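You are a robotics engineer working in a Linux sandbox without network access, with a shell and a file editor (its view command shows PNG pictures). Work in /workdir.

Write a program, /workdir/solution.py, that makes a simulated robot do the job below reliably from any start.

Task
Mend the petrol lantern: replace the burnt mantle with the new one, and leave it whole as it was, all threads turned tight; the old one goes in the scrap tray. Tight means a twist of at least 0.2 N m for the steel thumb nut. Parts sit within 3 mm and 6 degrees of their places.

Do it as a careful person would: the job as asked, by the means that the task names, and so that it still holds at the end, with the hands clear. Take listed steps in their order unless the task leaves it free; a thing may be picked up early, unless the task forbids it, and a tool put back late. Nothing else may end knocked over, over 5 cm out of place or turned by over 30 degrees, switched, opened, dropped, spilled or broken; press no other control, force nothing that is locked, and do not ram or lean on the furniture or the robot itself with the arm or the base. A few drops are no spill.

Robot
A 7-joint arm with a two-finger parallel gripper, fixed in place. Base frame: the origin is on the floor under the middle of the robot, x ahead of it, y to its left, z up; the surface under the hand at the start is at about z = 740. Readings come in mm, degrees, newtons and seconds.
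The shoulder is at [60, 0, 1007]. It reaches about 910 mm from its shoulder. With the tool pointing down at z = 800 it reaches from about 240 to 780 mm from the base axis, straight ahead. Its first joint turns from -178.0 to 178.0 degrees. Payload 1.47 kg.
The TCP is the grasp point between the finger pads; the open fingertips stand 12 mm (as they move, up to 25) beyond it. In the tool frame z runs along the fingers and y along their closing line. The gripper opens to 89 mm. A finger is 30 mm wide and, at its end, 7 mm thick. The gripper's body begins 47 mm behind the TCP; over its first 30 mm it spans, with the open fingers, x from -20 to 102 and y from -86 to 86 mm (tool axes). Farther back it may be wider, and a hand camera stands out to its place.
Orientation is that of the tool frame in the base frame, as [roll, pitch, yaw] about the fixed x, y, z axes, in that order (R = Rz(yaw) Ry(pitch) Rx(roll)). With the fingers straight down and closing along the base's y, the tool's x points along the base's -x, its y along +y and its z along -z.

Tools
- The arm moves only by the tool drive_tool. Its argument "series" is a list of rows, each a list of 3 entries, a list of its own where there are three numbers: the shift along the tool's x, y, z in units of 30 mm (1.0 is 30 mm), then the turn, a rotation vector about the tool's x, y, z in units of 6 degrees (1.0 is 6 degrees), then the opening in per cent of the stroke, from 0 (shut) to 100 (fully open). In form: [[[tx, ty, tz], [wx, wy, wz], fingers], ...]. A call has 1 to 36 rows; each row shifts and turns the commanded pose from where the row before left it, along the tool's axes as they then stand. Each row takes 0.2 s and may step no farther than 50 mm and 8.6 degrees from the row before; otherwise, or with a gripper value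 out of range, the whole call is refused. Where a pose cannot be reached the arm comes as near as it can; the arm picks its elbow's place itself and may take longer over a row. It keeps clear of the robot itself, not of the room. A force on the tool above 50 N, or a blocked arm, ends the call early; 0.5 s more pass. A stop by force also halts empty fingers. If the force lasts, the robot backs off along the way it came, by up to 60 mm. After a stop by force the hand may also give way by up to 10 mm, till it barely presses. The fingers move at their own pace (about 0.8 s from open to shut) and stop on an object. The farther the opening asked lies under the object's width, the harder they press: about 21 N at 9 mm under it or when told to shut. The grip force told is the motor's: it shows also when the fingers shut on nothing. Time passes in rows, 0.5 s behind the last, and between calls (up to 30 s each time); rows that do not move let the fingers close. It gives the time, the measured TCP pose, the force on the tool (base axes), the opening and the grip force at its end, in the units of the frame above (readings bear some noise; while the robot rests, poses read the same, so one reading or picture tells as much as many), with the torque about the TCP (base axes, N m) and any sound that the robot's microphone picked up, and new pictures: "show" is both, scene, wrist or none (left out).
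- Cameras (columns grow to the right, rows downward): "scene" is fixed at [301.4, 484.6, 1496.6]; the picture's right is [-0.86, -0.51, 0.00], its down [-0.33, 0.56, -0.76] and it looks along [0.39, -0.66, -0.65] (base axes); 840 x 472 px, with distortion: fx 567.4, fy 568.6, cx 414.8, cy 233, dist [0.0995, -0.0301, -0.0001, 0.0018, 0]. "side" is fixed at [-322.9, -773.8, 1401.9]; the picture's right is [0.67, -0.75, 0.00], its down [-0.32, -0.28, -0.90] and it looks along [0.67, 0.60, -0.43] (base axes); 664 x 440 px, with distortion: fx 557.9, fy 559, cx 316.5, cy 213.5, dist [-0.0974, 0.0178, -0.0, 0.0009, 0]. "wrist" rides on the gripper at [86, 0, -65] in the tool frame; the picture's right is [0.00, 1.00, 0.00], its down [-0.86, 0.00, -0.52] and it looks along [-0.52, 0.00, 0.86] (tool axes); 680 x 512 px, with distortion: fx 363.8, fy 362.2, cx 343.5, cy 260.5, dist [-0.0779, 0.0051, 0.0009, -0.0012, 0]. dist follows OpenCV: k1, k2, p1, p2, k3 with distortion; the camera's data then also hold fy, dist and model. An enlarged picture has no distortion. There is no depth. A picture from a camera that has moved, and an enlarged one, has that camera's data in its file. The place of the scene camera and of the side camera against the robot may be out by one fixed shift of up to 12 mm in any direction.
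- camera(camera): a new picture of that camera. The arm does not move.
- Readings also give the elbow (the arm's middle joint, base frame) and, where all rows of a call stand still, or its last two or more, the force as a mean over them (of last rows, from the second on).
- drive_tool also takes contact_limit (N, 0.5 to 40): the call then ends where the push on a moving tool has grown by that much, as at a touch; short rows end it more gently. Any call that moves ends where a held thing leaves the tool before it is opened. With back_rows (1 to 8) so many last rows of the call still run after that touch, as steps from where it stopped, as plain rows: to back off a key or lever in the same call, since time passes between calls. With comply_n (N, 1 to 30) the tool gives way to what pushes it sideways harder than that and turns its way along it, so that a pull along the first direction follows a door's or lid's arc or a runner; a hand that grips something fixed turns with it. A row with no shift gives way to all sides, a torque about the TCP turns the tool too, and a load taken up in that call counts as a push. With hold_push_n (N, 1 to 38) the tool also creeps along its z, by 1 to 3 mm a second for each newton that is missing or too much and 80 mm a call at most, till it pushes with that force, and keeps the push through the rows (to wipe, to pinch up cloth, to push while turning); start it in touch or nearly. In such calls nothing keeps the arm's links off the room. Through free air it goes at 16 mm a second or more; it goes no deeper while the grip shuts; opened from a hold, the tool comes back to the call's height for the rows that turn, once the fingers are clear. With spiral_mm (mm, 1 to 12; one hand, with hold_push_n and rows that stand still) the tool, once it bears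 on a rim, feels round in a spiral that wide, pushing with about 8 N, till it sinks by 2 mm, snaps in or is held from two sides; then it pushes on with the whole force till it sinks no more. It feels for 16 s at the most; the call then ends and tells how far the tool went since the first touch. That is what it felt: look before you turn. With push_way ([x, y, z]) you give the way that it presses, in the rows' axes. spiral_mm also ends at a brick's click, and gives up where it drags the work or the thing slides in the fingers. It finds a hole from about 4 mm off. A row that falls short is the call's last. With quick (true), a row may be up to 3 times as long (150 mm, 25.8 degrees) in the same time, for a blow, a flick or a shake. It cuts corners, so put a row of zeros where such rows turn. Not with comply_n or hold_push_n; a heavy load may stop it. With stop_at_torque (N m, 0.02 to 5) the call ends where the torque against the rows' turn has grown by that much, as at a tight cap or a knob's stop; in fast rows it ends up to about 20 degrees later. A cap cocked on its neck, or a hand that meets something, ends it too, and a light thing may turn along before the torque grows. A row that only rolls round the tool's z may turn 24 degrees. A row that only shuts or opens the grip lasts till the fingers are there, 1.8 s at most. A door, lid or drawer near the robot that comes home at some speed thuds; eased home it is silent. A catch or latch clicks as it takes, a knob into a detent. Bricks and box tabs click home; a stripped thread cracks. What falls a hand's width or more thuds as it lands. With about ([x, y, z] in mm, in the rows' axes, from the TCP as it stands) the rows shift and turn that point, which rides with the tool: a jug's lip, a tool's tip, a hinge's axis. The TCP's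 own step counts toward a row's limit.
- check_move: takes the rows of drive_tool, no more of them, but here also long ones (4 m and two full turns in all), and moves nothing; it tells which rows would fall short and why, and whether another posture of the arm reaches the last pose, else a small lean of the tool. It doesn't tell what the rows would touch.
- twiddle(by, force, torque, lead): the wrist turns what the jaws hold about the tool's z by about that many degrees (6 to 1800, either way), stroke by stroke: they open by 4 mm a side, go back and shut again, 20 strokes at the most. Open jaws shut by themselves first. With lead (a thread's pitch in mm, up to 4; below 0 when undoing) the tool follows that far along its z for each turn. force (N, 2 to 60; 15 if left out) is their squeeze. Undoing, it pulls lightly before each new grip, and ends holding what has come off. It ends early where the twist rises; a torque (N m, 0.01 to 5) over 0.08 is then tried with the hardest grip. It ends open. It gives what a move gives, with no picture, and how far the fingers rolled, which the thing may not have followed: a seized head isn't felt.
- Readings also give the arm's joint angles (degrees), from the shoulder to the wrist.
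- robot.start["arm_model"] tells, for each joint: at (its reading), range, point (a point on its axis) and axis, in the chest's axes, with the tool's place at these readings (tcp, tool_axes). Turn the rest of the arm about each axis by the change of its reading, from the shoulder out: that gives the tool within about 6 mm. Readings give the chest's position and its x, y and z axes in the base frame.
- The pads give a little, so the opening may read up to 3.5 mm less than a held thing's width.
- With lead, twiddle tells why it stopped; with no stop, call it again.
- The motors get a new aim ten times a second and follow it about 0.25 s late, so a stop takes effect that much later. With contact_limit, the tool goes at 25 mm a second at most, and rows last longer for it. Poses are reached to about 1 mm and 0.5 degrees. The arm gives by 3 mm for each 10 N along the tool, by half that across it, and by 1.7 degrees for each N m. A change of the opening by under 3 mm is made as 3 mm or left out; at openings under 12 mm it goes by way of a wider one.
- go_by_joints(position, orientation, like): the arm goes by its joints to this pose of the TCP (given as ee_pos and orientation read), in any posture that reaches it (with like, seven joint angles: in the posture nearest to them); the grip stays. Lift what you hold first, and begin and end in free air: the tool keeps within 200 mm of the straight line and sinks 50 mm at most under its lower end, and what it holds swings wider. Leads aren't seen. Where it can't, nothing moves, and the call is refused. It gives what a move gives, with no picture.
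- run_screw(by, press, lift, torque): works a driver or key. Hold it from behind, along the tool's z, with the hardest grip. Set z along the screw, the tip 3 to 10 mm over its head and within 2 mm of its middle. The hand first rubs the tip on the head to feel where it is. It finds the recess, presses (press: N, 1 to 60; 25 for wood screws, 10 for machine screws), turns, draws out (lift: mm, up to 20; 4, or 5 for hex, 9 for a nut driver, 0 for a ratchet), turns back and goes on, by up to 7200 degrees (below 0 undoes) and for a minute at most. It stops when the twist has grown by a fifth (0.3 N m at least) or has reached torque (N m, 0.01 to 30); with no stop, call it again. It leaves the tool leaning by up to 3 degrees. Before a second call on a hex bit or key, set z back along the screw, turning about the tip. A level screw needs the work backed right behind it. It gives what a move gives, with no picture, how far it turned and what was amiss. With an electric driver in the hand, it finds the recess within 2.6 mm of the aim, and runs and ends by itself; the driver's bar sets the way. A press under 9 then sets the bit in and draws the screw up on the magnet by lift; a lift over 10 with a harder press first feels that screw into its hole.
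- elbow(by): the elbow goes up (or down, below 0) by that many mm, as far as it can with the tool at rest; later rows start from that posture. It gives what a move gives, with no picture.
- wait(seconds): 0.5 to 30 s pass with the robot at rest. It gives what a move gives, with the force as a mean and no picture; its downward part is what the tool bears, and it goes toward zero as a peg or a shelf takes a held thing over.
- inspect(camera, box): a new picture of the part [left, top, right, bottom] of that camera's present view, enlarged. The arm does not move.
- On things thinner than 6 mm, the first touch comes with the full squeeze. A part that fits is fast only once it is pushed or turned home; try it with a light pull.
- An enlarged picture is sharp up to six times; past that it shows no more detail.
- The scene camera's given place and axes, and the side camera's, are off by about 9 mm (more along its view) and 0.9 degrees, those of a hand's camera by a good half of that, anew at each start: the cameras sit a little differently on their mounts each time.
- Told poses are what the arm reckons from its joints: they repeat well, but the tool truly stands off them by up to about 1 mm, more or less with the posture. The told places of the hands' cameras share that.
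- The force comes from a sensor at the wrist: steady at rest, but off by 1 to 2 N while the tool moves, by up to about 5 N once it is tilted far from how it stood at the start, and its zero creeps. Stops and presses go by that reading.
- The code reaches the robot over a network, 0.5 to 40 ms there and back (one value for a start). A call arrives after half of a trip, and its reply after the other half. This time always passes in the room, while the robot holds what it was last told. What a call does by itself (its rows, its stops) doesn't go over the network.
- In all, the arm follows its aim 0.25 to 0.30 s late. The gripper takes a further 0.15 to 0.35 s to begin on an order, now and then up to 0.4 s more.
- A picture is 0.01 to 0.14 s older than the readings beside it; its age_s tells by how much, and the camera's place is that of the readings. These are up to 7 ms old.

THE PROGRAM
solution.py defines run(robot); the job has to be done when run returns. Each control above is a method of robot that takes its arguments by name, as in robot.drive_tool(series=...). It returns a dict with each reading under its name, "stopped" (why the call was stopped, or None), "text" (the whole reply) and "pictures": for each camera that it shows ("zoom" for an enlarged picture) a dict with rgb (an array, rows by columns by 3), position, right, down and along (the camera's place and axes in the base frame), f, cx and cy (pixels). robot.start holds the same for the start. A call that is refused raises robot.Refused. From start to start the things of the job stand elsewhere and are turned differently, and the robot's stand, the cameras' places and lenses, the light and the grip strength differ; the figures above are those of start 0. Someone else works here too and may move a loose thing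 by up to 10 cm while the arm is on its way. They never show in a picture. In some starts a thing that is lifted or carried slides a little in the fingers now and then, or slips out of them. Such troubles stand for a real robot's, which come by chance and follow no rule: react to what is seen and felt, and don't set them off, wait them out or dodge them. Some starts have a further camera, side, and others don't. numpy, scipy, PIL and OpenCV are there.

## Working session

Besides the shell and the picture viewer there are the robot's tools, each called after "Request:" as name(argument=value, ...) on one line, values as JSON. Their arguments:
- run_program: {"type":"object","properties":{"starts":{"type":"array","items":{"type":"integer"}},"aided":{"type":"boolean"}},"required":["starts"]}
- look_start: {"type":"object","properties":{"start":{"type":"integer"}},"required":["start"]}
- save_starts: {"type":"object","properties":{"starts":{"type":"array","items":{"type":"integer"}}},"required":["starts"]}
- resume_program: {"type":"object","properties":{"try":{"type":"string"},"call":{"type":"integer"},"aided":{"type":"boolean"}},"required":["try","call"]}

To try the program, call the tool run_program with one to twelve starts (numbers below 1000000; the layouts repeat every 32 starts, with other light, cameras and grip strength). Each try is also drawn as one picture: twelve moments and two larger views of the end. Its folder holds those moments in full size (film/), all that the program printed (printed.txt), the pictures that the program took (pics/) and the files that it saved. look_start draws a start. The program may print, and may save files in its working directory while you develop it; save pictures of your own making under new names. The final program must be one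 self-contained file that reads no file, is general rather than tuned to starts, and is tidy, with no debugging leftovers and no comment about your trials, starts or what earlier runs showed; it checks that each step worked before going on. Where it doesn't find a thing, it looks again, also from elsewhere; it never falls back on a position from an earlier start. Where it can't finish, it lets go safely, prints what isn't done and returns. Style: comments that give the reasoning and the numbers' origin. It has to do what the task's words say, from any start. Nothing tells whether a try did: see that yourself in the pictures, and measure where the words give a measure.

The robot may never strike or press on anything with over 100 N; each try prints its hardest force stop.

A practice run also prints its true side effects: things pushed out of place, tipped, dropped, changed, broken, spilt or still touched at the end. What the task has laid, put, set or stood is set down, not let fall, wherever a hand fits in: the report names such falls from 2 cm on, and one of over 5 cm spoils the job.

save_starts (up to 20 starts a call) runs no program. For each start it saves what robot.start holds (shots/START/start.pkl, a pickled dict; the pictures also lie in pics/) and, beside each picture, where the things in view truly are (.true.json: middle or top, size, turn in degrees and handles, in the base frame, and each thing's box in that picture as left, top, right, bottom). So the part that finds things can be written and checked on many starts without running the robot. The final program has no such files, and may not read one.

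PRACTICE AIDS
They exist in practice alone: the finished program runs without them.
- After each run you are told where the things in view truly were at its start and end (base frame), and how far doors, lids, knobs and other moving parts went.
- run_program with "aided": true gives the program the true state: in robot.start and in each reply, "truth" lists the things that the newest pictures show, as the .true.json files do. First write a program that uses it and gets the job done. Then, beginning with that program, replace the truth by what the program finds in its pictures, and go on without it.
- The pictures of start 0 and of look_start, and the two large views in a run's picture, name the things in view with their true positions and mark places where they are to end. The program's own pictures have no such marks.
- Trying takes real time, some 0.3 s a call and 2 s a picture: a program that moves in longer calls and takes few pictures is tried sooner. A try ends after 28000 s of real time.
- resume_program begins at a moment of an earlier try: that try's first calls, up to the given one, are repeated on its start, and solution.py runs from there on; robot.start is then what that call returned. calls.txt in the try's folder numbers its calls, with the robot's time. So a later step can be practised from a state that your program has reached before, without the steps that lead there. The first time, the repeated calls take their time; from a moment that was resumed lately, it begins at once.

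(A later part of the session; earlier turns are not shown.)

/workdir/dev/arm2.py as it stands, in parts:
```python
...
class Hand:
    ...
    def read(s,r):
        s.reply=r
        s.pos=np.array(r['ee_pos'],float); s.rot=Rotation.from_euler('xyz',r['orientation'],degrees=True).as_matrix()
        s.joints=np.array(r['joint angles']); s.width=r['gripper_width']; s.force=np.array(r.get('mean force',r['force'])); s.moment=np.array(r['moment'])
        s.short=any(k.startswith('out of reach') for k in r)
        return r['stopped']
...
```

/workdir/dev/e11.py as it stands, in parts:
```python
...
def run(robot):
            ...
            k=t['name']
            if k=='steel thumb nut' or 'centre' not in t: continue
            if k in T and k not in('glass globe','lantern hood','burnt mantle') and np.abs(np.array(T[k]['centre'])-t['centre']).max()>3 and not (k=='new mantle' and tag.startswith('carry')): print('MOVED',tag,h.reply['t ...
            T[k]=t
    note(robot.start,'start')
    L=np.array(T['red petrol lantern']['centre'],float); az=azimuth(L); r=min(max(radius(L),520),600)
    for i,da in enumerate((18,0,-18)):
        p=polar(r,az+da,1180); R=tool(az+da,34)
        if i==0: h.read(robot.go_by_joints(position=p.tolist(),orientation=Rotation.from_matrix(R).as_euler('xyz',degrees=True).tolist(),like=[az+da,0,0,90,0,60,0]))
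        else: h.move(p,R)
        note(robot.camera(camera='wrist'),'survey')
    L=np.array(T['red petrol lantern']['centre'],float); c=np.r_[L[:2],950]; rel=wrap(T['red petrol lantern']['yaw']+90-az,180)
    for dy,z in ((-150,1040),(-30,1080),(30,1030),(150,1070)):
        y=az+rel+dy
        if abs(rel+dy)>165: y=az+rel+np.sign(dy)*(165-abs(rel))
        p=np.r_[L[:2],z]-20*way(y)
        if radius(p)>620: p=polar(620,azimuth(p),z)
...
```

```bash
cd /workdir && cat > src/a_basics.py <<'E'
import itertools

import cv2
import numpy as np
from scipy.optimize import least_squares
from scipy.spatial.transform import Rotation

# Lengths are in mm, angles in degrees, forces in N, all in the robot's base frame.
TABLE = 740.0                              # height of the table top, as given
SHOULDER = np.array([60.0, 0.0, 1007.0])   # as given; the first joint's axis runs through it
UP = np.array([0.0, 0.0, 1.0])
STROKE = 88.8                              # the jaws' reading when fully open


class Trouble(Exception):
    """A step that did not work and cannot be made good."""


def turn(vector):
    return Rotation.from_rotvec(vector, degrees=True).as_matrix()


def turn_of(matrix):
    return Rotation.from_matrix(matrix).as_rotvec(degrees=True)


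def wrap(angle, span=360):
    return (angle + span / 2) % span - span / 2


def length(v):
    return np.linalg.norm(v, axis=-1)


def unit(v):
    return v / np.maximum(length(v), 1e-9)[..., None]


def way(angle):
    """The level direction with that heading."""
    a = np.radians(angle)
    return np.stack([np.cos(a), np.sin(a), 0 * a], -1)


def heading(v):
    return np.degrees(np.arctan2(v[..., 1], v[..., 0]))


def azimuth(p):
    return heading(p - SHOULDER)


def radius(p):
    return length((p - SHOULDER)[..., :2])


def apart(p, q):
    """Distance as seen from above."""
    return length((p - q)[..., :2])


def at_height(p, z):
    return np.array([p[0], p[1], z])


def polar(r, angle, z):
    return at_height(SHOULDER + r * way(angle), z)


def tool(yaw, tilt=0):
    """Fingers down, camera towards yaw; tilt swings the fingers that way and the camera up."""
    return turn(yaw * UP) @ np.diag([1.0, -1.0, -1.0]) @ turn([0, tilt, 0])


def tool_yaw(rot):
    return heading(rot[:, 1]) + 90


class Pose:
    """A place and an orientation; a part's z axis is its axis of turning."""

    def __init__(self, pos, rot=np.eye(3)):
        self.pos, self.rot = np.array(pos, float), rot

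    def __matmul__(self, other):
        return Pose(self.apply(other.pos), self.rot @ other.rot)

    def apply(self, points):
        return self.pos + points @ self.rot.T

    def inverse(self):
        return Pose(-self.pos @ self.rot, self.rot.T)

    def shifted(self, by):
        return Pose(self.pos + by, self.rot)

    @property
    def yaw(self):
        return heading(self.rot[:, 0])

    @property
    def lean(self):
        return np.degrees(np.arccos(np.clip(self.rot[2, 2], -1, 1)))
E
cat > src/b_shapes.py <<'E'


# ---------------------------------------------------------------- the parts' shapes

class Shape:
    """Turned bodies and straight edges; tells which edges a camera would see.

    A body is (x offset, profile, indices of sharp corners); a profile lists (radius, height)
    from the bottom up.
    """

    def __init__(self, bodies, lines=(), glass=False):
        self.bodies = [(np.array([x, 0.0, 0.0]), np.array(p, float), s) for x, p, s in bodies]
        self.lines = np.array(lines, float).reshape(-1, 2, 3)
        self.glass = glass

    def edges(self, eye, spacing):
        """Points on the visible edges and the edges' directions, in the part's frame."""
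        points, tangents = [], []

        def add_line(a, b):
            n = max(1, int(length(b - a) / spacing))
            points.append(a + (np.arange(n)[:, None] + 0.5) / n * (b - a))
            tangents.append(np.tile(unit(b - a), (n, 1)))

        for middle, profile, sharp in self.bodies:
            e = eye - middle
            normals = np.diff(profile, axis=0)[:, ::-1] * [1, -1]
            for i, (r, z) in enumerate(profile):
                if r == 0:
                    continue
                angles = np.linspace(0, 360, int(np.clip(6.3 * r / spacing, 16, 90)), endpoint=False)
                out = way(angles)
                facing = [(out @ e - r) * nr + (e[2] - z) * nz > 0
                          for nr, nz in normals[max(i - 1, 0):i + 1]]
                shown = facing[0] | facing[-1] | self.glass if i in sharp else facing[0] ^ facing[-1]
                points.append(middle + r * out[shown] + z * UP)
                tangents.append(way(angles[shown] + 90))
            # A cone's outline is made of the two lines along which its face is seen edge on.
            for a, b, (nr, nz) in zip(profile, profile[1:], normals):
                cos = (a[0] - nz * (e[2] - a[1]) / nr) / max(length(e[:2]), 1e-6) if nr else 2
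                if abs(cos) < 1:
                    for out in way(heading(e) + np.degrees(np.arccos(cos)) * np.array([-1, 1])):
                        add_line(middle + a[0] * out + a[1] * UP, middle + b[0] * out + b[1] * UP)
        for a, b in self.lines:
            add_line(a, b)
        points, tangents = np.vstack(points), np.vstack(tangents)
        seen = np.ones(len(points), bool) if self.glass else ~self.hides(points, eye)
        return points[seen], tangents[seen]

    def hides(self, points, eye):
        """Whether the way from each point to the eye leads through one of the bodies."""
        steps = np.r_[1:12:1.5, 12:150:3]
        ray = points[:, None] + unit(eye - points)[:, None] * steps[:, None]
        hidden = np.zeros(len(points), bool)
        for middle, profile, _ in self.bodies:
            wall = np.interp(ray[..., 2], profile[:, 1], profile[:, 0], left=0, right=0)
            hidden |= (apart(ray, middle) < wall - 0.3).any(1)
        return hidden


def ear(side):
    corners = [(side * x, y, 3) for x, y in ((39, -13), (66, -13), (66, 13), (39, 13))]
    return list(zip(corners, corners[1:]))


# The sizes were measured in close-ups of the parts. Each part's origin is the middle of its
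# foot. The lantern's x axis runs through its two posts.
POST_X = 53.0
NUT_TOP = [(12.3, 7), (12.3, 17.2), (11.5, 18), (3.1, 18)]
HOOD_BODY = [(41, 0), (41, 3), (16.5, 18), (16.5, 40), (21, 40), (21, 43), (14, 46.5), (0, 48)]
EAR = [(4, 2.9), (4, 3)]
POST = [(5.25, 105), (5.25, 188), (4.5, 189), (3, 189), (3, 205), (2, 206), (0, 206)]
PLATE = [(61, 102), (61, 105), (0, 105)]
RING = [(34, 105), (34, 111), (31, 111)]
PIN = [(10.5, 105), (10.5, 118), (9.5, 119), (5, 119), (5, 137.5), (3.5, 139), (0, 139)]

NUT = Shape([(0, [(6.75, 0), (6.75, 7)] + NUT_TOP, (2, 4, 5))])
HOOD = Shape([(0, HOOD_BODY, (1, 5)), (-POST_X, EAR, (1,)), (POST_X, EAR, (1,))], ear(-1) + ear(1))
GLOBE = Shape([(0, [(29, 0), (29, 82), (26.5, 82)], (0, 1, 2))], glass=True)
MANTLE = Shape([(0, [(10, 0), (10, 12), (13, 18), (13, 34), (11, 40), (6.5, 44.5), (0, 46)], (0, 1))])
E
cat > src/c_vision.py <<'E'


# ---------------------------------------------------------------- finding edges of known shapes

class Picture:
    """One picture with its camera; camera is the pose of the axes right, down and along."""

    def __init__(self, data, camera=None):
        self.rgb = data["rgb"]
        self.camera = camera or Pose(data["position"], np.c_[data["right"], data["down"], data["along"]])
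        self.focal = np.array([data["f"], data.get("fy", data["f"])])
        self.centre = np.array([data["cx"], data["cy"]])
        self.dist = data.get("dist", np.zeros(5))
        self.size = np.array(self.rgb.shape[1::-1])
        # In logarithms an edge is as strong in the shade as in the light; 12 damps the grain.
        self.log = np.log(self.rgb.astype(np.float32) + 12)
        self.covered = np.zeros(self.rgb.shape[:2], np.uint8)

    def project(self, points):
        d = (points - self.camera.pos) @ self.camera.rot
        depth = np.maximum(d[..., 2], 1e-3)
        x, y = d[..., 0] / depth, d[..., 1] / depth
        k1, k2, p1, p2 = self.dist[:4]
        r2 = np.minimum(x * x + y * y, 2)  # the lens formula folds back far outside the picture
        gain = 1 + k1 * r2 + k2 * r2 * r2
        bent = np.stack([x * gain + 2 * p1 * x * y + p2 * (r2 + 2 * x * x) * (r2 < 2),
                         y * gain + 2 * p2 * x * y + p1 * (r2 + 2 * y * y) * (r2 < 2)], -1)
        return np.clip(self.centre + self.focal * bent, -9999, 9999)

    def scale(self, point):
        """Pixels per mm at that point."""
        return self.focal[0] / max((point - self.camera.pos) @ self.camera.rot[:, 2], 30)

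    def cover(self, points):
        """Mark what lies behind the convex body with these corners as not seen."""
        hull = cv2.convexHull(self.project(points).astype(np.int32))
        cv2.fillConvexPoly(self.covered, hull, 1)

    def lookup(self, image, uv):
        """The image's values at those pixels, and whether each of them is in sight."""
        i = np.clip(np.rint(uv).astype(int), 0, self.size - 1)
        seen = ((uv > 1) & (uv < self.size - 2)).all(-1) & (self.covered[i[..., 1], i[..., 0]] == 0)
        return image[i[..., 1], i[..., 0]], seen

    def gradient(self, blur):
        smooth = cv2.GaussianBlur(self.log, (0, 0), blur)
        return (cv2.Sobel(smooth, cv2.CV_32F, 1, 0) * (blur / 8),
                cv2.Sobel(smooth, cv2.CV_32F, 0, 1) * (blur / 8))

    def edges(self, shape, pose, spacing):
        """The shape's edge points in its own frame, and their normals in the picture."""
        points, tangents = shape.edges(pose.inverse().apply(self.camera.pos), spacing)
        along = unit(self.project(pose.apply(points + 0.1 * tangents)) - self.project(pose.apply(points)))
        return points, along[:, ::-1] * [1, -1]


# A step of 10 % in brightness or colour gives a gradient of about this much (see gradient).
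FAINT = 0.03


def sweep(picture, shape, poses, shifts, step):
    """Try each pose at each shift; return the score and the pose of the best match.

    An edge point scores up to 1 where the picture's edge runs its way and down to -1 where it
    runs across, so that clutter averages out.
    """
    gx, gy = picture.gradient(max(1.0, 0.6 * step * picture.scale(poses[0].pos)))
    xx, yy, xy = (gx * gx).sum(2), (gy * gy).sum(2), (gx * gy).sum(2)
    field = ((xx - yy) + 2j * xy) / (xx + yy + FAINT ** 2)
    best = (-1.0, poses[0])
    for pose in poses:
        # The outline changes with the direction of view, so it is renewed every 40 mm.
        tiles = np.round(shifts / 40)
        for tile in np.unique(tiles, axis=0):
            group = shifts[(tiles == tile).all(1)]
            points, normals = picture.edges(shape, pose.shifted(group.mean(0)), max(step, 1.5))
            value, seen = picture.lookup(field, picture.project(pose.apply(points) + group[:, None]))
            match = (value * (normals[:, 0] - 1j * normals[:, 1]) ** 2).real * seen
            score = match.sum(1) / np.maximum(seen.sum(1), 0.7 * len(points) + 1)
            if score.max() > best[0]:
                best = (score.max(), pose.shifted(group[score.argmax()]))
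    return best


def grid(reach, step, a=np.array([1.0, 0, 0]), b=np.array([0, 1.0, 0])):
    """Shifts that cover a disc in the plane of a and b."""
    ticks = step * np.arange(-int(reach / step), int(reach / step) + 1)
    u, v = [m.ravel() for m in np.meshgrid(ticks, ticks)]
    keep = np.hypot(u, v) <= reach + step / 2
    return u[keep, None] * a + v[keep, None] * b


def refine(picture, shape, pose, freedom, frame=np.eye(3), reaches=(1.5, 1.0, 0.6, 0.4, 0.4)):
    """Pull the shape's edges onto the picture's. Returns the share that fits and the pose.

    freedom tells how far the part may be expected to differ from pose, along and about the axes
    of frame; reaches, how far an edge is looked for in each round.
    """
    freedom = np.array(freedom, float)
    scale = picture.scale(pose.pos)
    gx, gy = picture.gradient(1.2)

    def moved(q):
        q = q * freedom
        return Pose(pose.pos + frame @ q[:3], turn(frame @ q[3:]) @ pose.rot)

    q, share = np.zeros(6), 0.0
    for reach in reaches:
        points, normals = picture.edges(shape, moved(q), 1.0)
        uv = picture.project(moved(q).apply(points))
        seen = picture.lookup(gx, uv)[1]
        if seen.sum() < 20:
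            return 0.0, pose
        points, normals, uv = points[seen], normals[seen], uv[seen]
        span = max(reach * scale, 2.0)
        offsets = np.linspace(-span, span, 17)
        line = (uv[:, None] + normals[:, None] * offsets[:, None]).astype(np.float32)
        a, b = (cv2.remap(g, line, None, cv2.INTER_LINEAR) for g in (gx, gy))
        nx, ny = normals[:, None, None, 0], normals[:, None, None, 1]
        across, along = length(a * nx + b * ny), length(a * ny - b * nx)
        peak = (across[:, 1:-1] >= across[:, :-2]) & (across[:, 1:-1] > across[:, 2:])
        peak &= (across > np.maximum(2 * along, FAINT / 2))[:, 1:-1]
        merit = peak * np.sqrt(across[:, 1:-1]) * np.exp(-(offsets[1:-1] / span) ** 2)
        i, k = np.arange(len(uv)), merit.argmax(1) + 1
        left, top, right = across[i, k - 1], across[i, k], across[i, k + 1]
        miss = offsets[k] + (right - left) / np.maximum(2 * top - left - right, 1e-9) * span / 16
        weight = peak.any(1) * top / (top + FAINT)
        slope = np.stack([((picture.project(moved(q + 0.01 * e).apply(points)) - uv) * normals).sum(1)
                          for e in np.eye(6)], 1) / 0.01
        # Neighbouring points err together, so each counts as if it were only good to 0.6 mm.
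        noise, change = max(0.6 * scale, 1.5), np.zeros(6)
        for _ in range(6):
            w = weight / (1 + ((miss - slope @ change) / (0.4 * span)) ** 2) ** 2 / noise ** 2
            change = np.linalg.solve(slope.T * w @ slope + np.eye(6), slope.T * w @ miss - q)
        q = q + change
        share = np.mean(peak.any(1) & (np.abs(miss - slope @ change) < max(0.3 * scale, 1.2)))
    return share, moved(q)
E
cat > dev/vis.py <<'E'
import sys,pickle,glob,os,time
for f in sorted(glob.glob('/workdir/src/[a-c]_*.py')): exec(open(f).read())
np.set_printoptions(suppress=True,precision=2,linewidth=200)
CT=np.c_[[0,1,0],[-.8554,0,-.518],[-.518,0,.8554]]; CT=Rotation.from_matrix(CT).as_matrix()
MOUNT=Pose([86.3,0,-65.2],CT)
def draw(pic,items,k=1):
    im=cv2.resize(pic.rgb[:,:,::-1],None,fx=k,fy=k,interpolation=cv2.INTER_CUBIC).copy()
    for shape,pose in items:
        pts,_=pic.edges(shape,pose,1.0); uv=pic.project(pose.apply(pts)); seen=pic.lookup(pic.log,uv)[1]
        for (u,v),s in zip((uv+.5)*k-.5,seen): cv2.circle(im,(int(round(u*4)),int(round(v*4))),3,(0,255,0) if s else (255,0,0),-1,cv2.LINE_AA,2)
    return im
def sheet(ims,cols=3,w=640,out='/workdir/view/a.png'):
    h=int(w*.755); L=[]
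    for im in ims:
        s=min(w/im.shape[1],h/im.shape[0]); im=cv2.resize(im,None,fx=s,fy=s,interpolation=cv2.INTER_AREA); c=np.zeros((h,w,3),np.uint8); c[:min(h,im.shape[0]),:min(w,im.shape[1])]=im[:h,:w]; L.append(c)
    while len(L)%cols: L.append(0*L[0])
    cv2.imwrite(out,np.vstack([np.hstack(L[i:i+cols]) for i in range(0,len(L),cols)]))
def logs():
    return {int(f.split('start')[1].split('/')[0]):f for f in sorted(glob.glob('/workdir/runs/01[45]_start*/log.pkl'))}
def T(log,name):
    for e in log:
        for t in e[6] or []:
            if t['name']==name: return t
E
cat > dev/t1.py <<'E'
exec(open('/workdir/dev/vis.py').read())
ims=[]; obs={}
for s,f in logs().items():
    log=pickle.load(open(f,'rb')); L=T(log,'red petrol lantern'); c=np.array(L['centre'],float); obs[s]=(c,L['yaw'],[])
    out=[]
    for tag,t,p,R,q,pics,tr in log:
        if tag!='cal': continue
        pic=Picture(pics['zoom'],Pose(p,R)@MOUNT); it=[]
        for side in (-1,1):
            g=Pose(at_height(c+side*53*way(L['yaw']),932))
            sc,P=sweep(pic,NUT,[g],grid(16,1.),1.)
            sh,P=refine(pic,NUT,P,[3,3,3,0,0,0]); it.append((NUT,P)); out.append(f'{sc:.2f}/{sh:.2f}')
            obs[s][2].append((side,p,R,np.c_[pics['zoom']['right'],pics['zoom']['down'],pics['zoom']['along']],pic.camera.inverse().apply(P.pos+18*UP),sh,pics['zoom']['position']))
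        if s in(32,33): ims.append(draw(pic,it))
    print(s,*out)
pickle.dump(obs,open('/workdir/dev/obs.pkl','wb'))
sheet(ims[:6])
E
time python3 dev/t1.py
```

```text
13 0.78/0.44 0.67/0.32 0.66/0.54 0.70/0.47 0.71/0.60 0.59/0.48 0.72/0.35 0.60/0.45
14 0.81/0.38 0.70/0.47 0.62/0.64 0.70/0.39 0.66/0.55 0.64/0.69 0.70/0.55 0.70/0.53
2 0.72/0.60 0.79/0.47 0.75/0.49 0.66/0.41 0.73/0.48 0.65/0.59 0.63/0.44 0.63/0.51
32 0.87/0.68 0.81/0.65 0.83/0.70 0.84/0.71 0.78/0.67 0.79/0.78 0.84/0.53 0.72/0.81
33 0.83/0.68 0.74/0.67 0.80/0.66 0.83/0.55 0.73/0.67 0.83/0.67 0.69/0.61 0.71/0.66
35 0.63/0.73 0.80/0.54 0.82/0.67 0.79/0.63 0.74/0.65 0.61/0.76 0.75/0.45 0.74/0.67
36 0.72/0.68 0.68/0.59 0.71/0.55 0.72/0.45 0.66/0.57 0.67/0.73 0.73/0.47 0.67/0.72
37 0.85/0.59 0.71/0.54 0.79/0.59 0.75/0.53 0.70/0.60 0.75/0.54 0.76/0.44 0.77/0.61
39 0.77/0.66 0.78/0.53 0.82/0.66 0.69/0.57 0.71/0.51 0.69/0.64 0.78/0.53 0.77/0.67
40 0.76/0.58 0.87/0.74 0.87/0.71 0.75/0.59 0.83/0.66 0.79/0.71 0.77/0.71 0.77/0.79
41 0.82/0.67 0.83/0.77 0.86/0.76 0.84/0.65 0.83/0.70 0.78/0.78 0.82/0.65 0.71/0.77
42 0.80/0.66 0.70/0.46 0.80/0.62 0.76/0.54 0.72/0.57 0.78/0.58 0.76/0.45 0.74/0.72
43 0.84/0.77 0.88/0.70 0.81/0.77 0.80/0.77 0.73/0.71 0.70/0.80 0.76/0.60 0.83/0.72
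50 0.85/0.66 0.81/0.53 0.81/0.66 0.80/0.55 0.71/0.53 0.76/0.69 0.75/0.59 0.71/0.76
57 0.44/0.32 0.64/0.40 0.74/0.46 0.69/0.40 0.63/0.34 0.46/0.42 0.67/0.40 0.58/0.42
real	0m7.774s
user	0m7.107s
sys	0m0.736s
```

View /workdir/view/a.png

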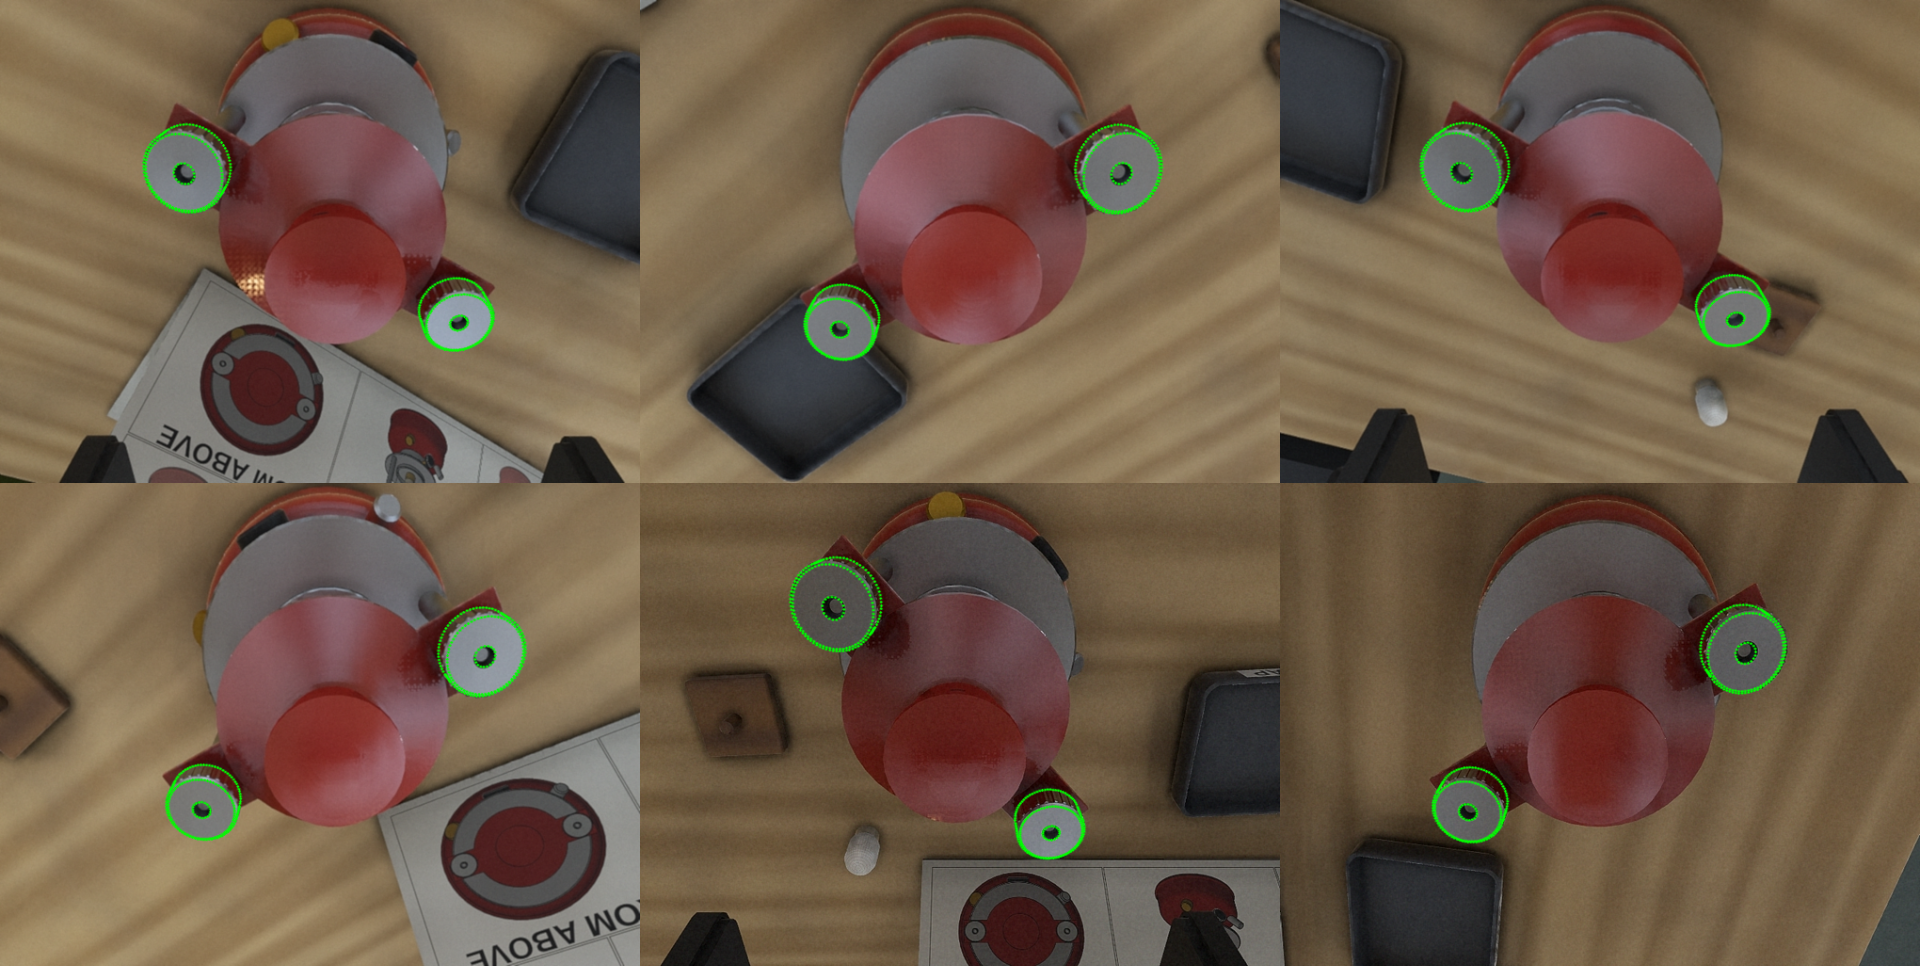

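```bash
cd /workdir && cat >> dev/vis.py <<'E'
import json
def load(f):
    f=f if f.startswith('/') else '/workdir/runs/'+f
    j=json.load(open(f+'.json')); j=j.get('camera_data',j)
    d={k:(np.array(v,float) if isinstance(v,list) and k in('position','right','down','along','dist') else v) for k,v in j.items()}
    d['rgb']=cv2.imread(f+'.png')[:,:,::-1].copy(); return d
def onplane(pic,uv,z):
    d=pic.camera.rot@np.r_[(np.array(uv)-pic.centre)/pic.focal,1]; return pic.camera.pos+d*(z-pic.camera.pos[2])/d[2]
E
cat runs/008_start0/pics/082_zoom.json; cat > dev/t2.py <<'E'
exec(open('/workdir/dev/vis.py').read())
def fit(pic,shape,g,r=12,free=[3,3,3,0,0,0]):
    sc,P=sweep(pic,shape,[g],grid(r,1.),1.); sc,P=sweep(pic,shape,[P],grid(1.5,.3),.3)
    sh,P=refine(pic,shape,P,free); print(round(sc,2),round(sh,2),P.pos,P.yaw,P.lean); return P
ims=[]
pic=Picture(load('008_start0/pics/082_zoom')); P=fit(pic,NUT,Pose(onplane(pic,(420,305),758)-18*UP)); ims.append(draw(pic,[(NUT,P)],1.4))
pic=Picture(load('008_start0/pics/167_zoom')); P=fit(pic,HOOD,Pose(onplane(pic,(370,215),743)-3*UP,turn(-99*UP)),free=[3,3,3,0,0,3]); ims.append(draw(pic,[(HOOD,P)],1.4))
pic=Picture(load('008_start0/pics/184_zoom')); P=fit(pic,GLOBE,Pose(onplane(pic,(380,345),822)-82*UP)); ims.append(draw(pic,[(GLOBE,P)],1.4))
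pic=Picture(load('009_start0/pics/223_zoom')); P=fit(pic,MANTLE,Pose(onplane(pic,(412,375),786)-46*UP)); ims.append(draw(pic,[(MANTLE,P)],1.4))
sheet(ims,2,952)
E
python3 dev/t2.py
```

```text
{"position": [465.2, -335.0, 881.3], "right": [-0.9875, 0.1576, -0.0031], "down": [0.1336, 0.847, 0.5145], "along": [0.0837, 0.5076, -0.8575], "f": 1757.5, "cx": 351.8, "cy": 190.6, "age_s": 0.028}0.69 0.86 [ 473.16 -249.48  739.58] 0.0 0.0
0.43 0.46 [443.16 -68.84 737.88] -98.58654630001105 8.537736462515939e-07
0.31 0.53 [ 393.79 -156.1   739.24] 0.0 0.0
0.7 0.69 [ 417.15 -346.73  740.44] 0.0 0.0
```

View /workdir/view/a.png

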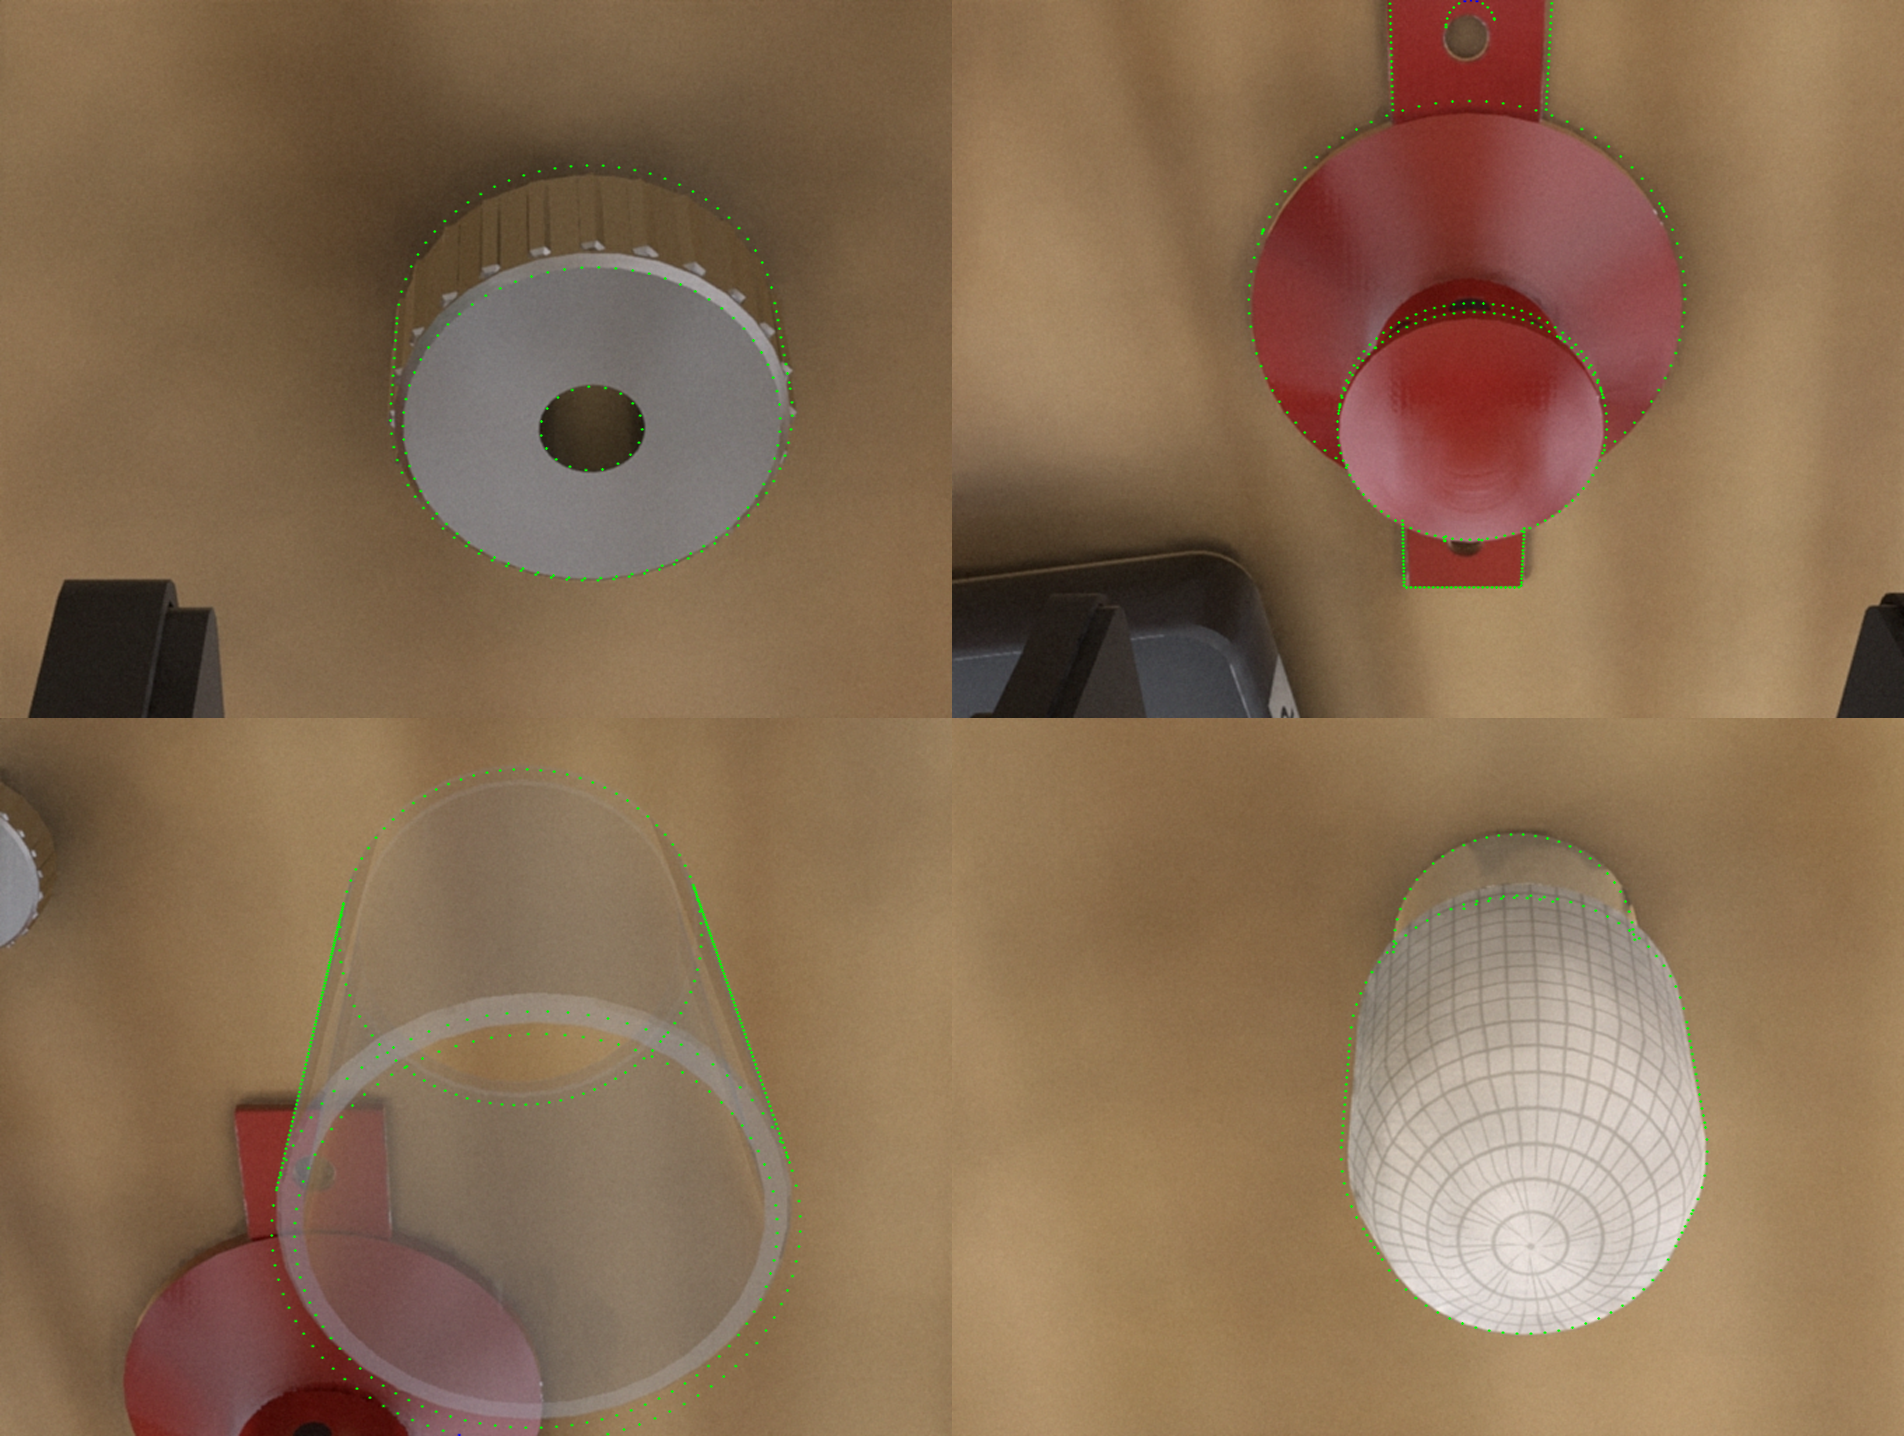

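```bash
cd /workdir && python3 - <<'E'
import re
s=open('src/b_shapes.py').read()
s=s.replace("NUT_TOP = [(12.3, 7), (12.3, 17.2), (11.5, 18), (3.1, 18)]","NUT_TOP = [(12.1, 7.7), (12.1, 17.3), (11.5, 18), (3.2, 18)]").replace("[(6.75, 0), (6.75, 7)] + NUT_TOP, (2, 4, 5)","[(6.75, 0), (6.75, 7)] + NUT_TOP, (2, 3, 4, 5)").replace("EAR = [(4, 2.9), (4, 3)]","EAR = [(3.7, 3), (3.6, 3)]")
open('src/b_shapes.py','w').write(s)
E
python3 dev/t1.py | tail -4; cat > dev/t3.py <<'E'
exec(open('/workdir/dev/vis.py').read())
obs=pickle.load(open('/workdir/dev/obs.pkl','rb')); mounts={}
def cal(c,yaw,O,mode):
    def mount(x): return Pose(MOUNT.pos+x[:3],turn(x[3:6])@MOUNT.rot)
    def res(x):
        r=[]
        for side,p,R,A,d,sh,cp in O:
            if mode: R=A@CT.T
            cam=Pose(p,R)@mount(x)
            e=cam.inverse().apply(np.array([x[6],x[7],950+x[9]])+side*53*way(x[8]))
            r+=list((e[:2]-d[:2]*e[2]/d[2])/.15)+[(e[2]-d[2])/2]
        return np.r_[r,x[:3]/4,x[3:6]/.5,x[9]/1.]
    f=least_squares(res,np.r_[np.zeros(6),c[:2],yaw,0]); cov=np.linalg.inv(f.jac.T@f.jac)
    r=f.fun[:-7].reshape(-1,3)
    return f.x,np.sqrt((r[:,:2]**2).mean())*.15,r[:,2].mean()*2,r[:,2].std()*2,np.sqrt(np.diag(cov)),mount(f.x)
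for s,(c,yaw,O) in obs.items():
    x,rms,dm,ds,sd,m=cal(c,yaw,O,0); x1,rms1,*_=cal(c,yaw,O,1); mounts[s]=(m,x)
    print(s,x[:6],'dz %.2f'%x[9],'err',x[6:8]-c[:2],'%.1f'%(x[8]-yaw),'rms %.3f %.3f depth %.2f %.2f'%(rms,rms1,dm,ds))
print(sd); pickle.dump({s:(m.pos,m.rot,x) for s,(m,x) in mounts.items()},open('/workdir/dev/mounts.pkl','wb'))
E
python3 dev/t3.py
```

```text
42 0.81/0.66 0.76/0.55 0.81/0.66 0.84/0.60 0.74/0.67 0.81/0.62 0.79/0.60 0.80/0.73
43 0.84/0.77 0.91/0.71 0.83/0.74 0.83/0.66 0.77/0.70 0.70/0.75 0.85/0.64 0.84/0.72
50 0.84/0.61 0.85/0.57 0.81/0.65 0.83/0.64 0.72/0.63 0.75/0.66 0.77/0.62 0.68/0.63
57 0.42/0.30 0.62/0.42 0.70/0.47 0.69/0.48 0.59/0.44 0.48/0.39 0.64/0.39 0.58/0.51
13 [-3.58  1.47  6.34  0.45 -0.35 -0.08] dz 0.71 err [0.88 0.62] 0.2 rms 0.328 0.317 depth -4.60 2.39
14 [ 2.48 -4.51  5.53 -0.3   0.19  0.1 ] dz 0.66 err [-0.12 -0.33] 0.2 rms 0.289 0.257 depth -3.76 1.59
2 [ 3.16 -2.71  5.65 -0.54  0.62  0.14] dz 0.38 err [ 0.38 -0.2 ] -0.2 rms 0.231 0.268 depth -3.18 3.20
32 [ 1.15 -4.05  0.49 -0.16 -0.2   0.06] dz 0.00 err [-0.03  0.46] -0.3 rms 0.110 0.108 depth 3.88 1.08
33 [-1.16 -0.06 -0.14 -0.41  0.46  0.03] dz -0.07 err [-0.41 -0.2 ] 0.0 rms 0.097 0.108 depth 3.34 0.98
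35 [-3.19 -4.29  4.45 -0.14 -0.42  0.16] dz 0.18 err [0.58 0.32] 0.1 rms 0.108 0.119 depth 1.33 1.35
36 [-6.43 -0.14  5.88  0.25  0.04 -0.19] dz 0.37 err [0.45 0.11] 0.3 rms 0.135 0.139 depth -1.90 1.92
37 [ 1.31 -3.54 -8.8  -0.22  0.47 -0.07] dz -0.68 err [-1.23 -0.12] 0.9 rms 0.166 0.157 depth 7.42 1.45
39 [ 0.98  1.66 -8.94 -0.35 -0.28  0.01] dz -0.33 err [-1.15 -0.3 ] 0.1 rms 0.144 0.132 depth 7.01 0.89
40 [-0.43 -0.51 -2.59 -0.12  0.37  1.01] dz -0.12 err [-0.35 -0.22] -0.7 rms 0.165 0.135 depth 4.54 0.95
41 [ 2.95 -2.39 -2.74 -0.74 -0.37  0.59] dz -0.10 err [0.39 0.33] -0.4 rms 0.100 0.103 depth 5.02 0.76
42 [-0.4   5.57 -7.96 -0.49  0.27 -0.15] dz -0.53 err [-0.36 -0.27] 0.1 rms 0.148 0.149 depth 6.91 1.10
43 [ 4.94 -2.87 -2.17 -0.55  0.43  0.07] dz -0.13 err [-0.39 -0.13] 0.1 rms 0.089 0.081 depth 4.31 0.94
50 [ 0.17 -7.38  2.77 -0.59 -0.36  0.09] dz 0.16 err [-0.32 -1.13] -0.3 rms 0.122 0.111 depth 2.63 1.59
57 [-5.23 -3.07  6.42 -0.29  0.48  0.47] dz 0.94 err [ 0.11 -1.15] -0.6 rms 1.470 1.473 depth -4.21 1.40
[0.39 0.68 1.   0.14 0.13 0.49 0.06 0.05 0.5  0.97]
```

```bash
cd /workdir && cat > dev/t4.py <<'E'
exec(open('/workdir/dev/vis.py').read())
def calibrate(sightings,mount0):
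    keys=sorted({k for k,_,_ in sightings})
    start=[next((h@mount0).apply(d)[:2] for k,h,d in sightings if k==key) for key in keys]
    def mount(x): return Pose(mount0.pos+x[:3],turn(x[3:6])@mount0.rot)
    def res(x):
        places=x[6:].reshape(-1,2); r=[]
        for k,h,d in sightings:
            e=(h@mount(x)).inverse().apply(at_height(places[keys.index(k)],950))
            r+=list((e[:2]-d[:2]*e[2]/d[2])/.15)
        return np.r_[r,(length(places[0]-places[1])-106)/.05,x[:3]/4,x[3:6]/.5]
    f=least_squares(res,np.r_[np.zeros(6),np.ravel(start)],loss='soft_l1',f_scale=2)
    return mount(f.x),f.x,np.sqrt(np.mean(f.fun[:2*len(sightings)]**2))*.15
mounts={};ims=[]
for s,f in logs().items():
    log=pickle.load(open(f,'rb')); L=T(log,'red petrol lantern'); c=np.array(L['centre'],float)
    m=MOUNT; G={sd:Pose(at_height(c+sd*53*way(L['yaw']),932)) for sd in(-1,1)}; out=[]
    for rnd in range(2):
        S=[];Z=[];Q=[]
        for tag,t,p,R,q,pics,tr in log:
            if tag!='cal': continue
            h=Pose(p,R); pic=Picture(pics['zoom'],h@m); it=[]
            for side in (-1,1):
                sc,P=sweep(pic,NUT,[G[side]],grid(16 if rnd==0 else 3,1. if rnd==0 else .5),1. if rnd==0 else .5)
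                sh,P=refine(pic,NUT,P,[8,8,8,0,0,0]); it.append((NUT,P)); Z.append(P.pos[2]-932); Q.append(sh)
                S.append((side,h,pic.camera.inverse().apply(P.pos+18*UP)))
            if s==57 and rnd==0: ims.append(draw(pic,it))
        m,x,rms=calibrate(S,MOUNT); G={-1:Pose(at_height(x[6:8],932)),1:Pose(at_height(x[8:10],932))}
        out.append('rms %.3f z %.2f %.2f q %.2f'%(rms,np.mean(Z),np.std(Z),min(Q)))
    d=G[1].pos-G[-1].pos; mid=(G[1].pos+G[-1].pos)/2
    print(s,x[:6],*out,(mid-c)[:2],'%.1f'%wrap(heading(d)-L['yaw'])); mounts[s]=(m.pos,m.rot,mid,heading(d))
pickle.dump(mounts,open('/workdir/dev/mounts.pkl','wb')); sheet(ims,4,480)
E
python3 dev/t4.py
```

```text
13 [-3.92  0.08  7.14  0.   -0.24 -0.  ] rms 0.094 z 10.81 1.82 q 0.53 rms 0.076 z 4.81 0.91 q 0.55 [0.78 0.51] 0.1
14 [ 2.58 -4.44  6.16 -0.22  0.11  0.1 ] rms 0.086 z 10.38 2.64 q 0.52 rms 0.075 z 5.10 0.81 q 0.59 [-0.14 -0.32] 0.2
2 [ 3.85 -2.51  5.72 -0.39  0.42  0.06] rms 0.126 z 10.11 1.88 q 0.47 rms 0.111 z 4.71 0.46 q 0.58 [ 0.44 -0.29] -0.2
32 [ 0.88 -4.    0.05 -0.14 -0.04  0.04] rms 0.081 z 5.72 1.22 q 0.64 rms 0.078 z 5.76 1.21 q 0.64 [-0.02  0.43] -0.2
33 [-1.19  0.18 -0.46 -0.31  0.49  0.02] rms 0.064 z 4.71 1.02 q 0.61 rms 0.065 z 4.54 1.00 q 0.64 [-0.43 -0.2 ] 0.0
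35 [-2.93 -4.23  4.53 -0.08 -0.45  0.1 ] rms 0.087 z 8.41 0.63 q 0.57 rms 0.074 z 4.77 0.76 q 0.58 [0.55 0.28] 0.2
36 [-6.27 -0.51  6.06  0.09 -0.04 -0.12] rms 0.077 z 10.18 0.80 q 0.65 rms 0.073 z 4.47 0.78 q 0.65 [0.38 0.07] 0.2
37 [ 1.26 -3.15 -9.94 -0.12  0.51  0.01] rms 0.127 z -2.98 1.67 q 0.61 rms 0.126 z 5.61 1.36 q 0.62 [-1.17 -0.16] 0.9
39 [ 1.1   0.56 -9.94 -0.67 -0.26  0.01] rms 0.063 z -4.78 0.87 q 0.62 rms 0.059 z 4.79 0.91 q 0.61 [-1.12 -0.41] 0.0
40 [-0.17 -0.02 -2.99 -0.06  0.33  1.21] rms 0.143 z 2.55 1.08 q 0.62 rms 0.152 z 4.87 0.99 q 0.59 [-0.46 -0.36] -0.9
41 [ 2.93 -1.88 -3.23 -0.64 -0.31  0.74] rms 0.065 z 1.40 1.18 q 0.62 rms 0.073 z 5.08 0.86 q 0.64 [0.36 0.25] -0.5
42 [-0.46  5.6  -9.06 -0.5   0.33 -0.1 ] rms 0.093 z -2.31 1.02 q 0.57 rms 0.089 z 5.44 1.13 q 0.58 [-0.4  -0.29] 0.1
43 [ 4.95 -2.81 -2.63 -0.52  0.46  0.07] rms 0.054 z 2.79 0.87 q 0.64 rms 0.061 z 4.68 0.68 q 0.60 [-0.39 -0.13] 0.1
50 [-0.08 -7.03  2.67 -0.47 -0.24  0.09] rms 0.085 z 7.73 1.36 q 0.63 rms 0.080 z 5.46 1.27 q 0.63 [-0.38 -1.23] -0.2
57 [-4.43 -2.6   9.5   0.15  0.13  0.06] rms 1.709 z 8.05 4.50 q 0.29 rms 0.075 z 4.73 0.77 q 0.64 [ 0.33 -0.25] -0.6
```

View /workdir/view/a.png

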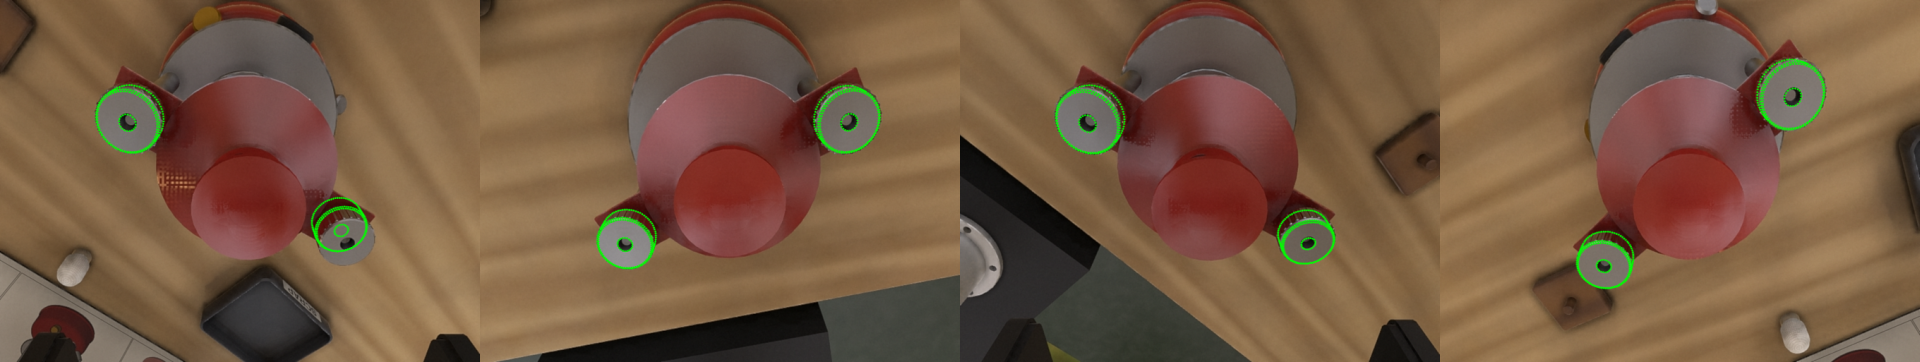

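```bash
cd /workdir && sed -i 's/NUT_TOP = .*/NUT_TOP = [(12.5, 7.5), (12.5, 17.3), (11.9, 18), (3.3, 18)]/' src/b_shapes.py && python3 dev/t4.py | cut -c1-140 | tail -3 && cat >> dev/vis.py <<'E'
def ringscan(items,r0,z0,occl=None,dr=2.5,dz=4,st=.1):
    """items: (pic,pose)"""
    rs=np.arange(r0-dr,r0+dr,st); zs=np.arange(z0-dz,z0+dz,st*2); S=np.zeros((len(zs),len(rs)))
    a=np.arange(0,360,4.)
    for pic,pose in items:
        gx,gy=pic.gradient(1.0); P0=r0*way(a)+z0*UP
        ok=np.ones(len(a),bool) if occl is None else ~occl.hides(P0+.8*UP+.8*way(a),pose.inverse().apply(pic.camera.pos))
        uv0=pic.project(pose.apply(P0)); ok&=pic.lookup(gx,uv0)[1]
        if ok.sum()<3: continue
        t=unit(pic.project(pose.apply(P0+.1*way(a+90)))-uv0)[ok]; n=t[:,::-1]*[1,-1]
        P=rs[None,:,None,None]*way(a[ok])[None,None]+zs[:,None,None,None]*UP
        uv=pic.project(pose.apply(P)).astype('f4').reshape(-1,ok.sum(),2)
        A,B=(cv2.remap(g,uv,None,cv2.INTER_LINEAR) for g in(gx,gy))
        S+=np.sqrt(length(A*n[None,:,None,0]+B*n[None,:,None,1])).sum(1).reshape(S.shape)
    i,j=np.unravel_index(S.argmax(),S.shape); print('ring',r0,z0,'->',round(rs[j],2),round(zs[i],2),'contrast %.2f'%(S.max()/np.median(S)))
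    return S
E
cat > dev/t5.py <<'E'
exec(open('/workdir/dev/vis.py').read())
M=pickle.load(open('/workdir/dev/mounts.pkl','rb')); items=[]
for s,f in logs().items():
    log=pickle.load(open(f,'rb')); mp,mr,mid,yaw=M[s]
    for tag,t,p,R,q,pics,tr in log:
        if tag=='cal': items.append((Picture(pics['zoom'],Pose(p,R)@Pose(mp,mr)),Pose(at_height(mid,929),turn(yaw*UP))))
for r,z in ((41,3),(21,43),(16.5,18),(61,-84),(72,-150)): ringscan(items,r,z,HOOD)
nut=[(p,P@Pose([s*53,0,3])) for p,P in items for s in(-1,1)]
ringscan(nut,11.9,18,None,1.2,2,.05);ringscan(nut,3.3,18,None,1.2,2,.05)
E
python3 dev/t5.py
```

```text
43 [ 4.89 -2.71 -2.73 -0.49  0.49  0.06] rms 0.054 z -2.31 0.99 q 0.67 rms 0.065 z -0.35 0.92 q 0.61 [-0.39 -0.14] 0.1
50 [-0.13 -6.98  2.63 -0.46 -0.23  0.1 ] rms 0.082 z 2.56 0.97 q 0.60 rms 0.079 z 0.38 0.86 q 0.62 [-0.38 -1.23] -0.2
57 [-4.36 -2.47  9.38  0.19  0.11  0.06] rms 0.147 z 8.58 2.10 q 0.58 rms 0.080 z 0.11 0.55 q 0.62 [ 0.32 -0.24] -0.6
ring 41 3 -> 40.9 4.4 contrast 1.92
ring 21 43 -> 21.0 43.2 contrast 2.03
ring 16.5 18 -> 16.8 19.0 contrast 1.85
ring 61 -84 -> 61.0 -88.0 contrast 1.55
ring 72 -150 -> 69.6 -153.6 contrast 1.20
ring 11.9 18 -> 12.45 16.9 contrast 1.44
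ring 3.3 18 -> 3.25 18.1 contrast 1.74
```

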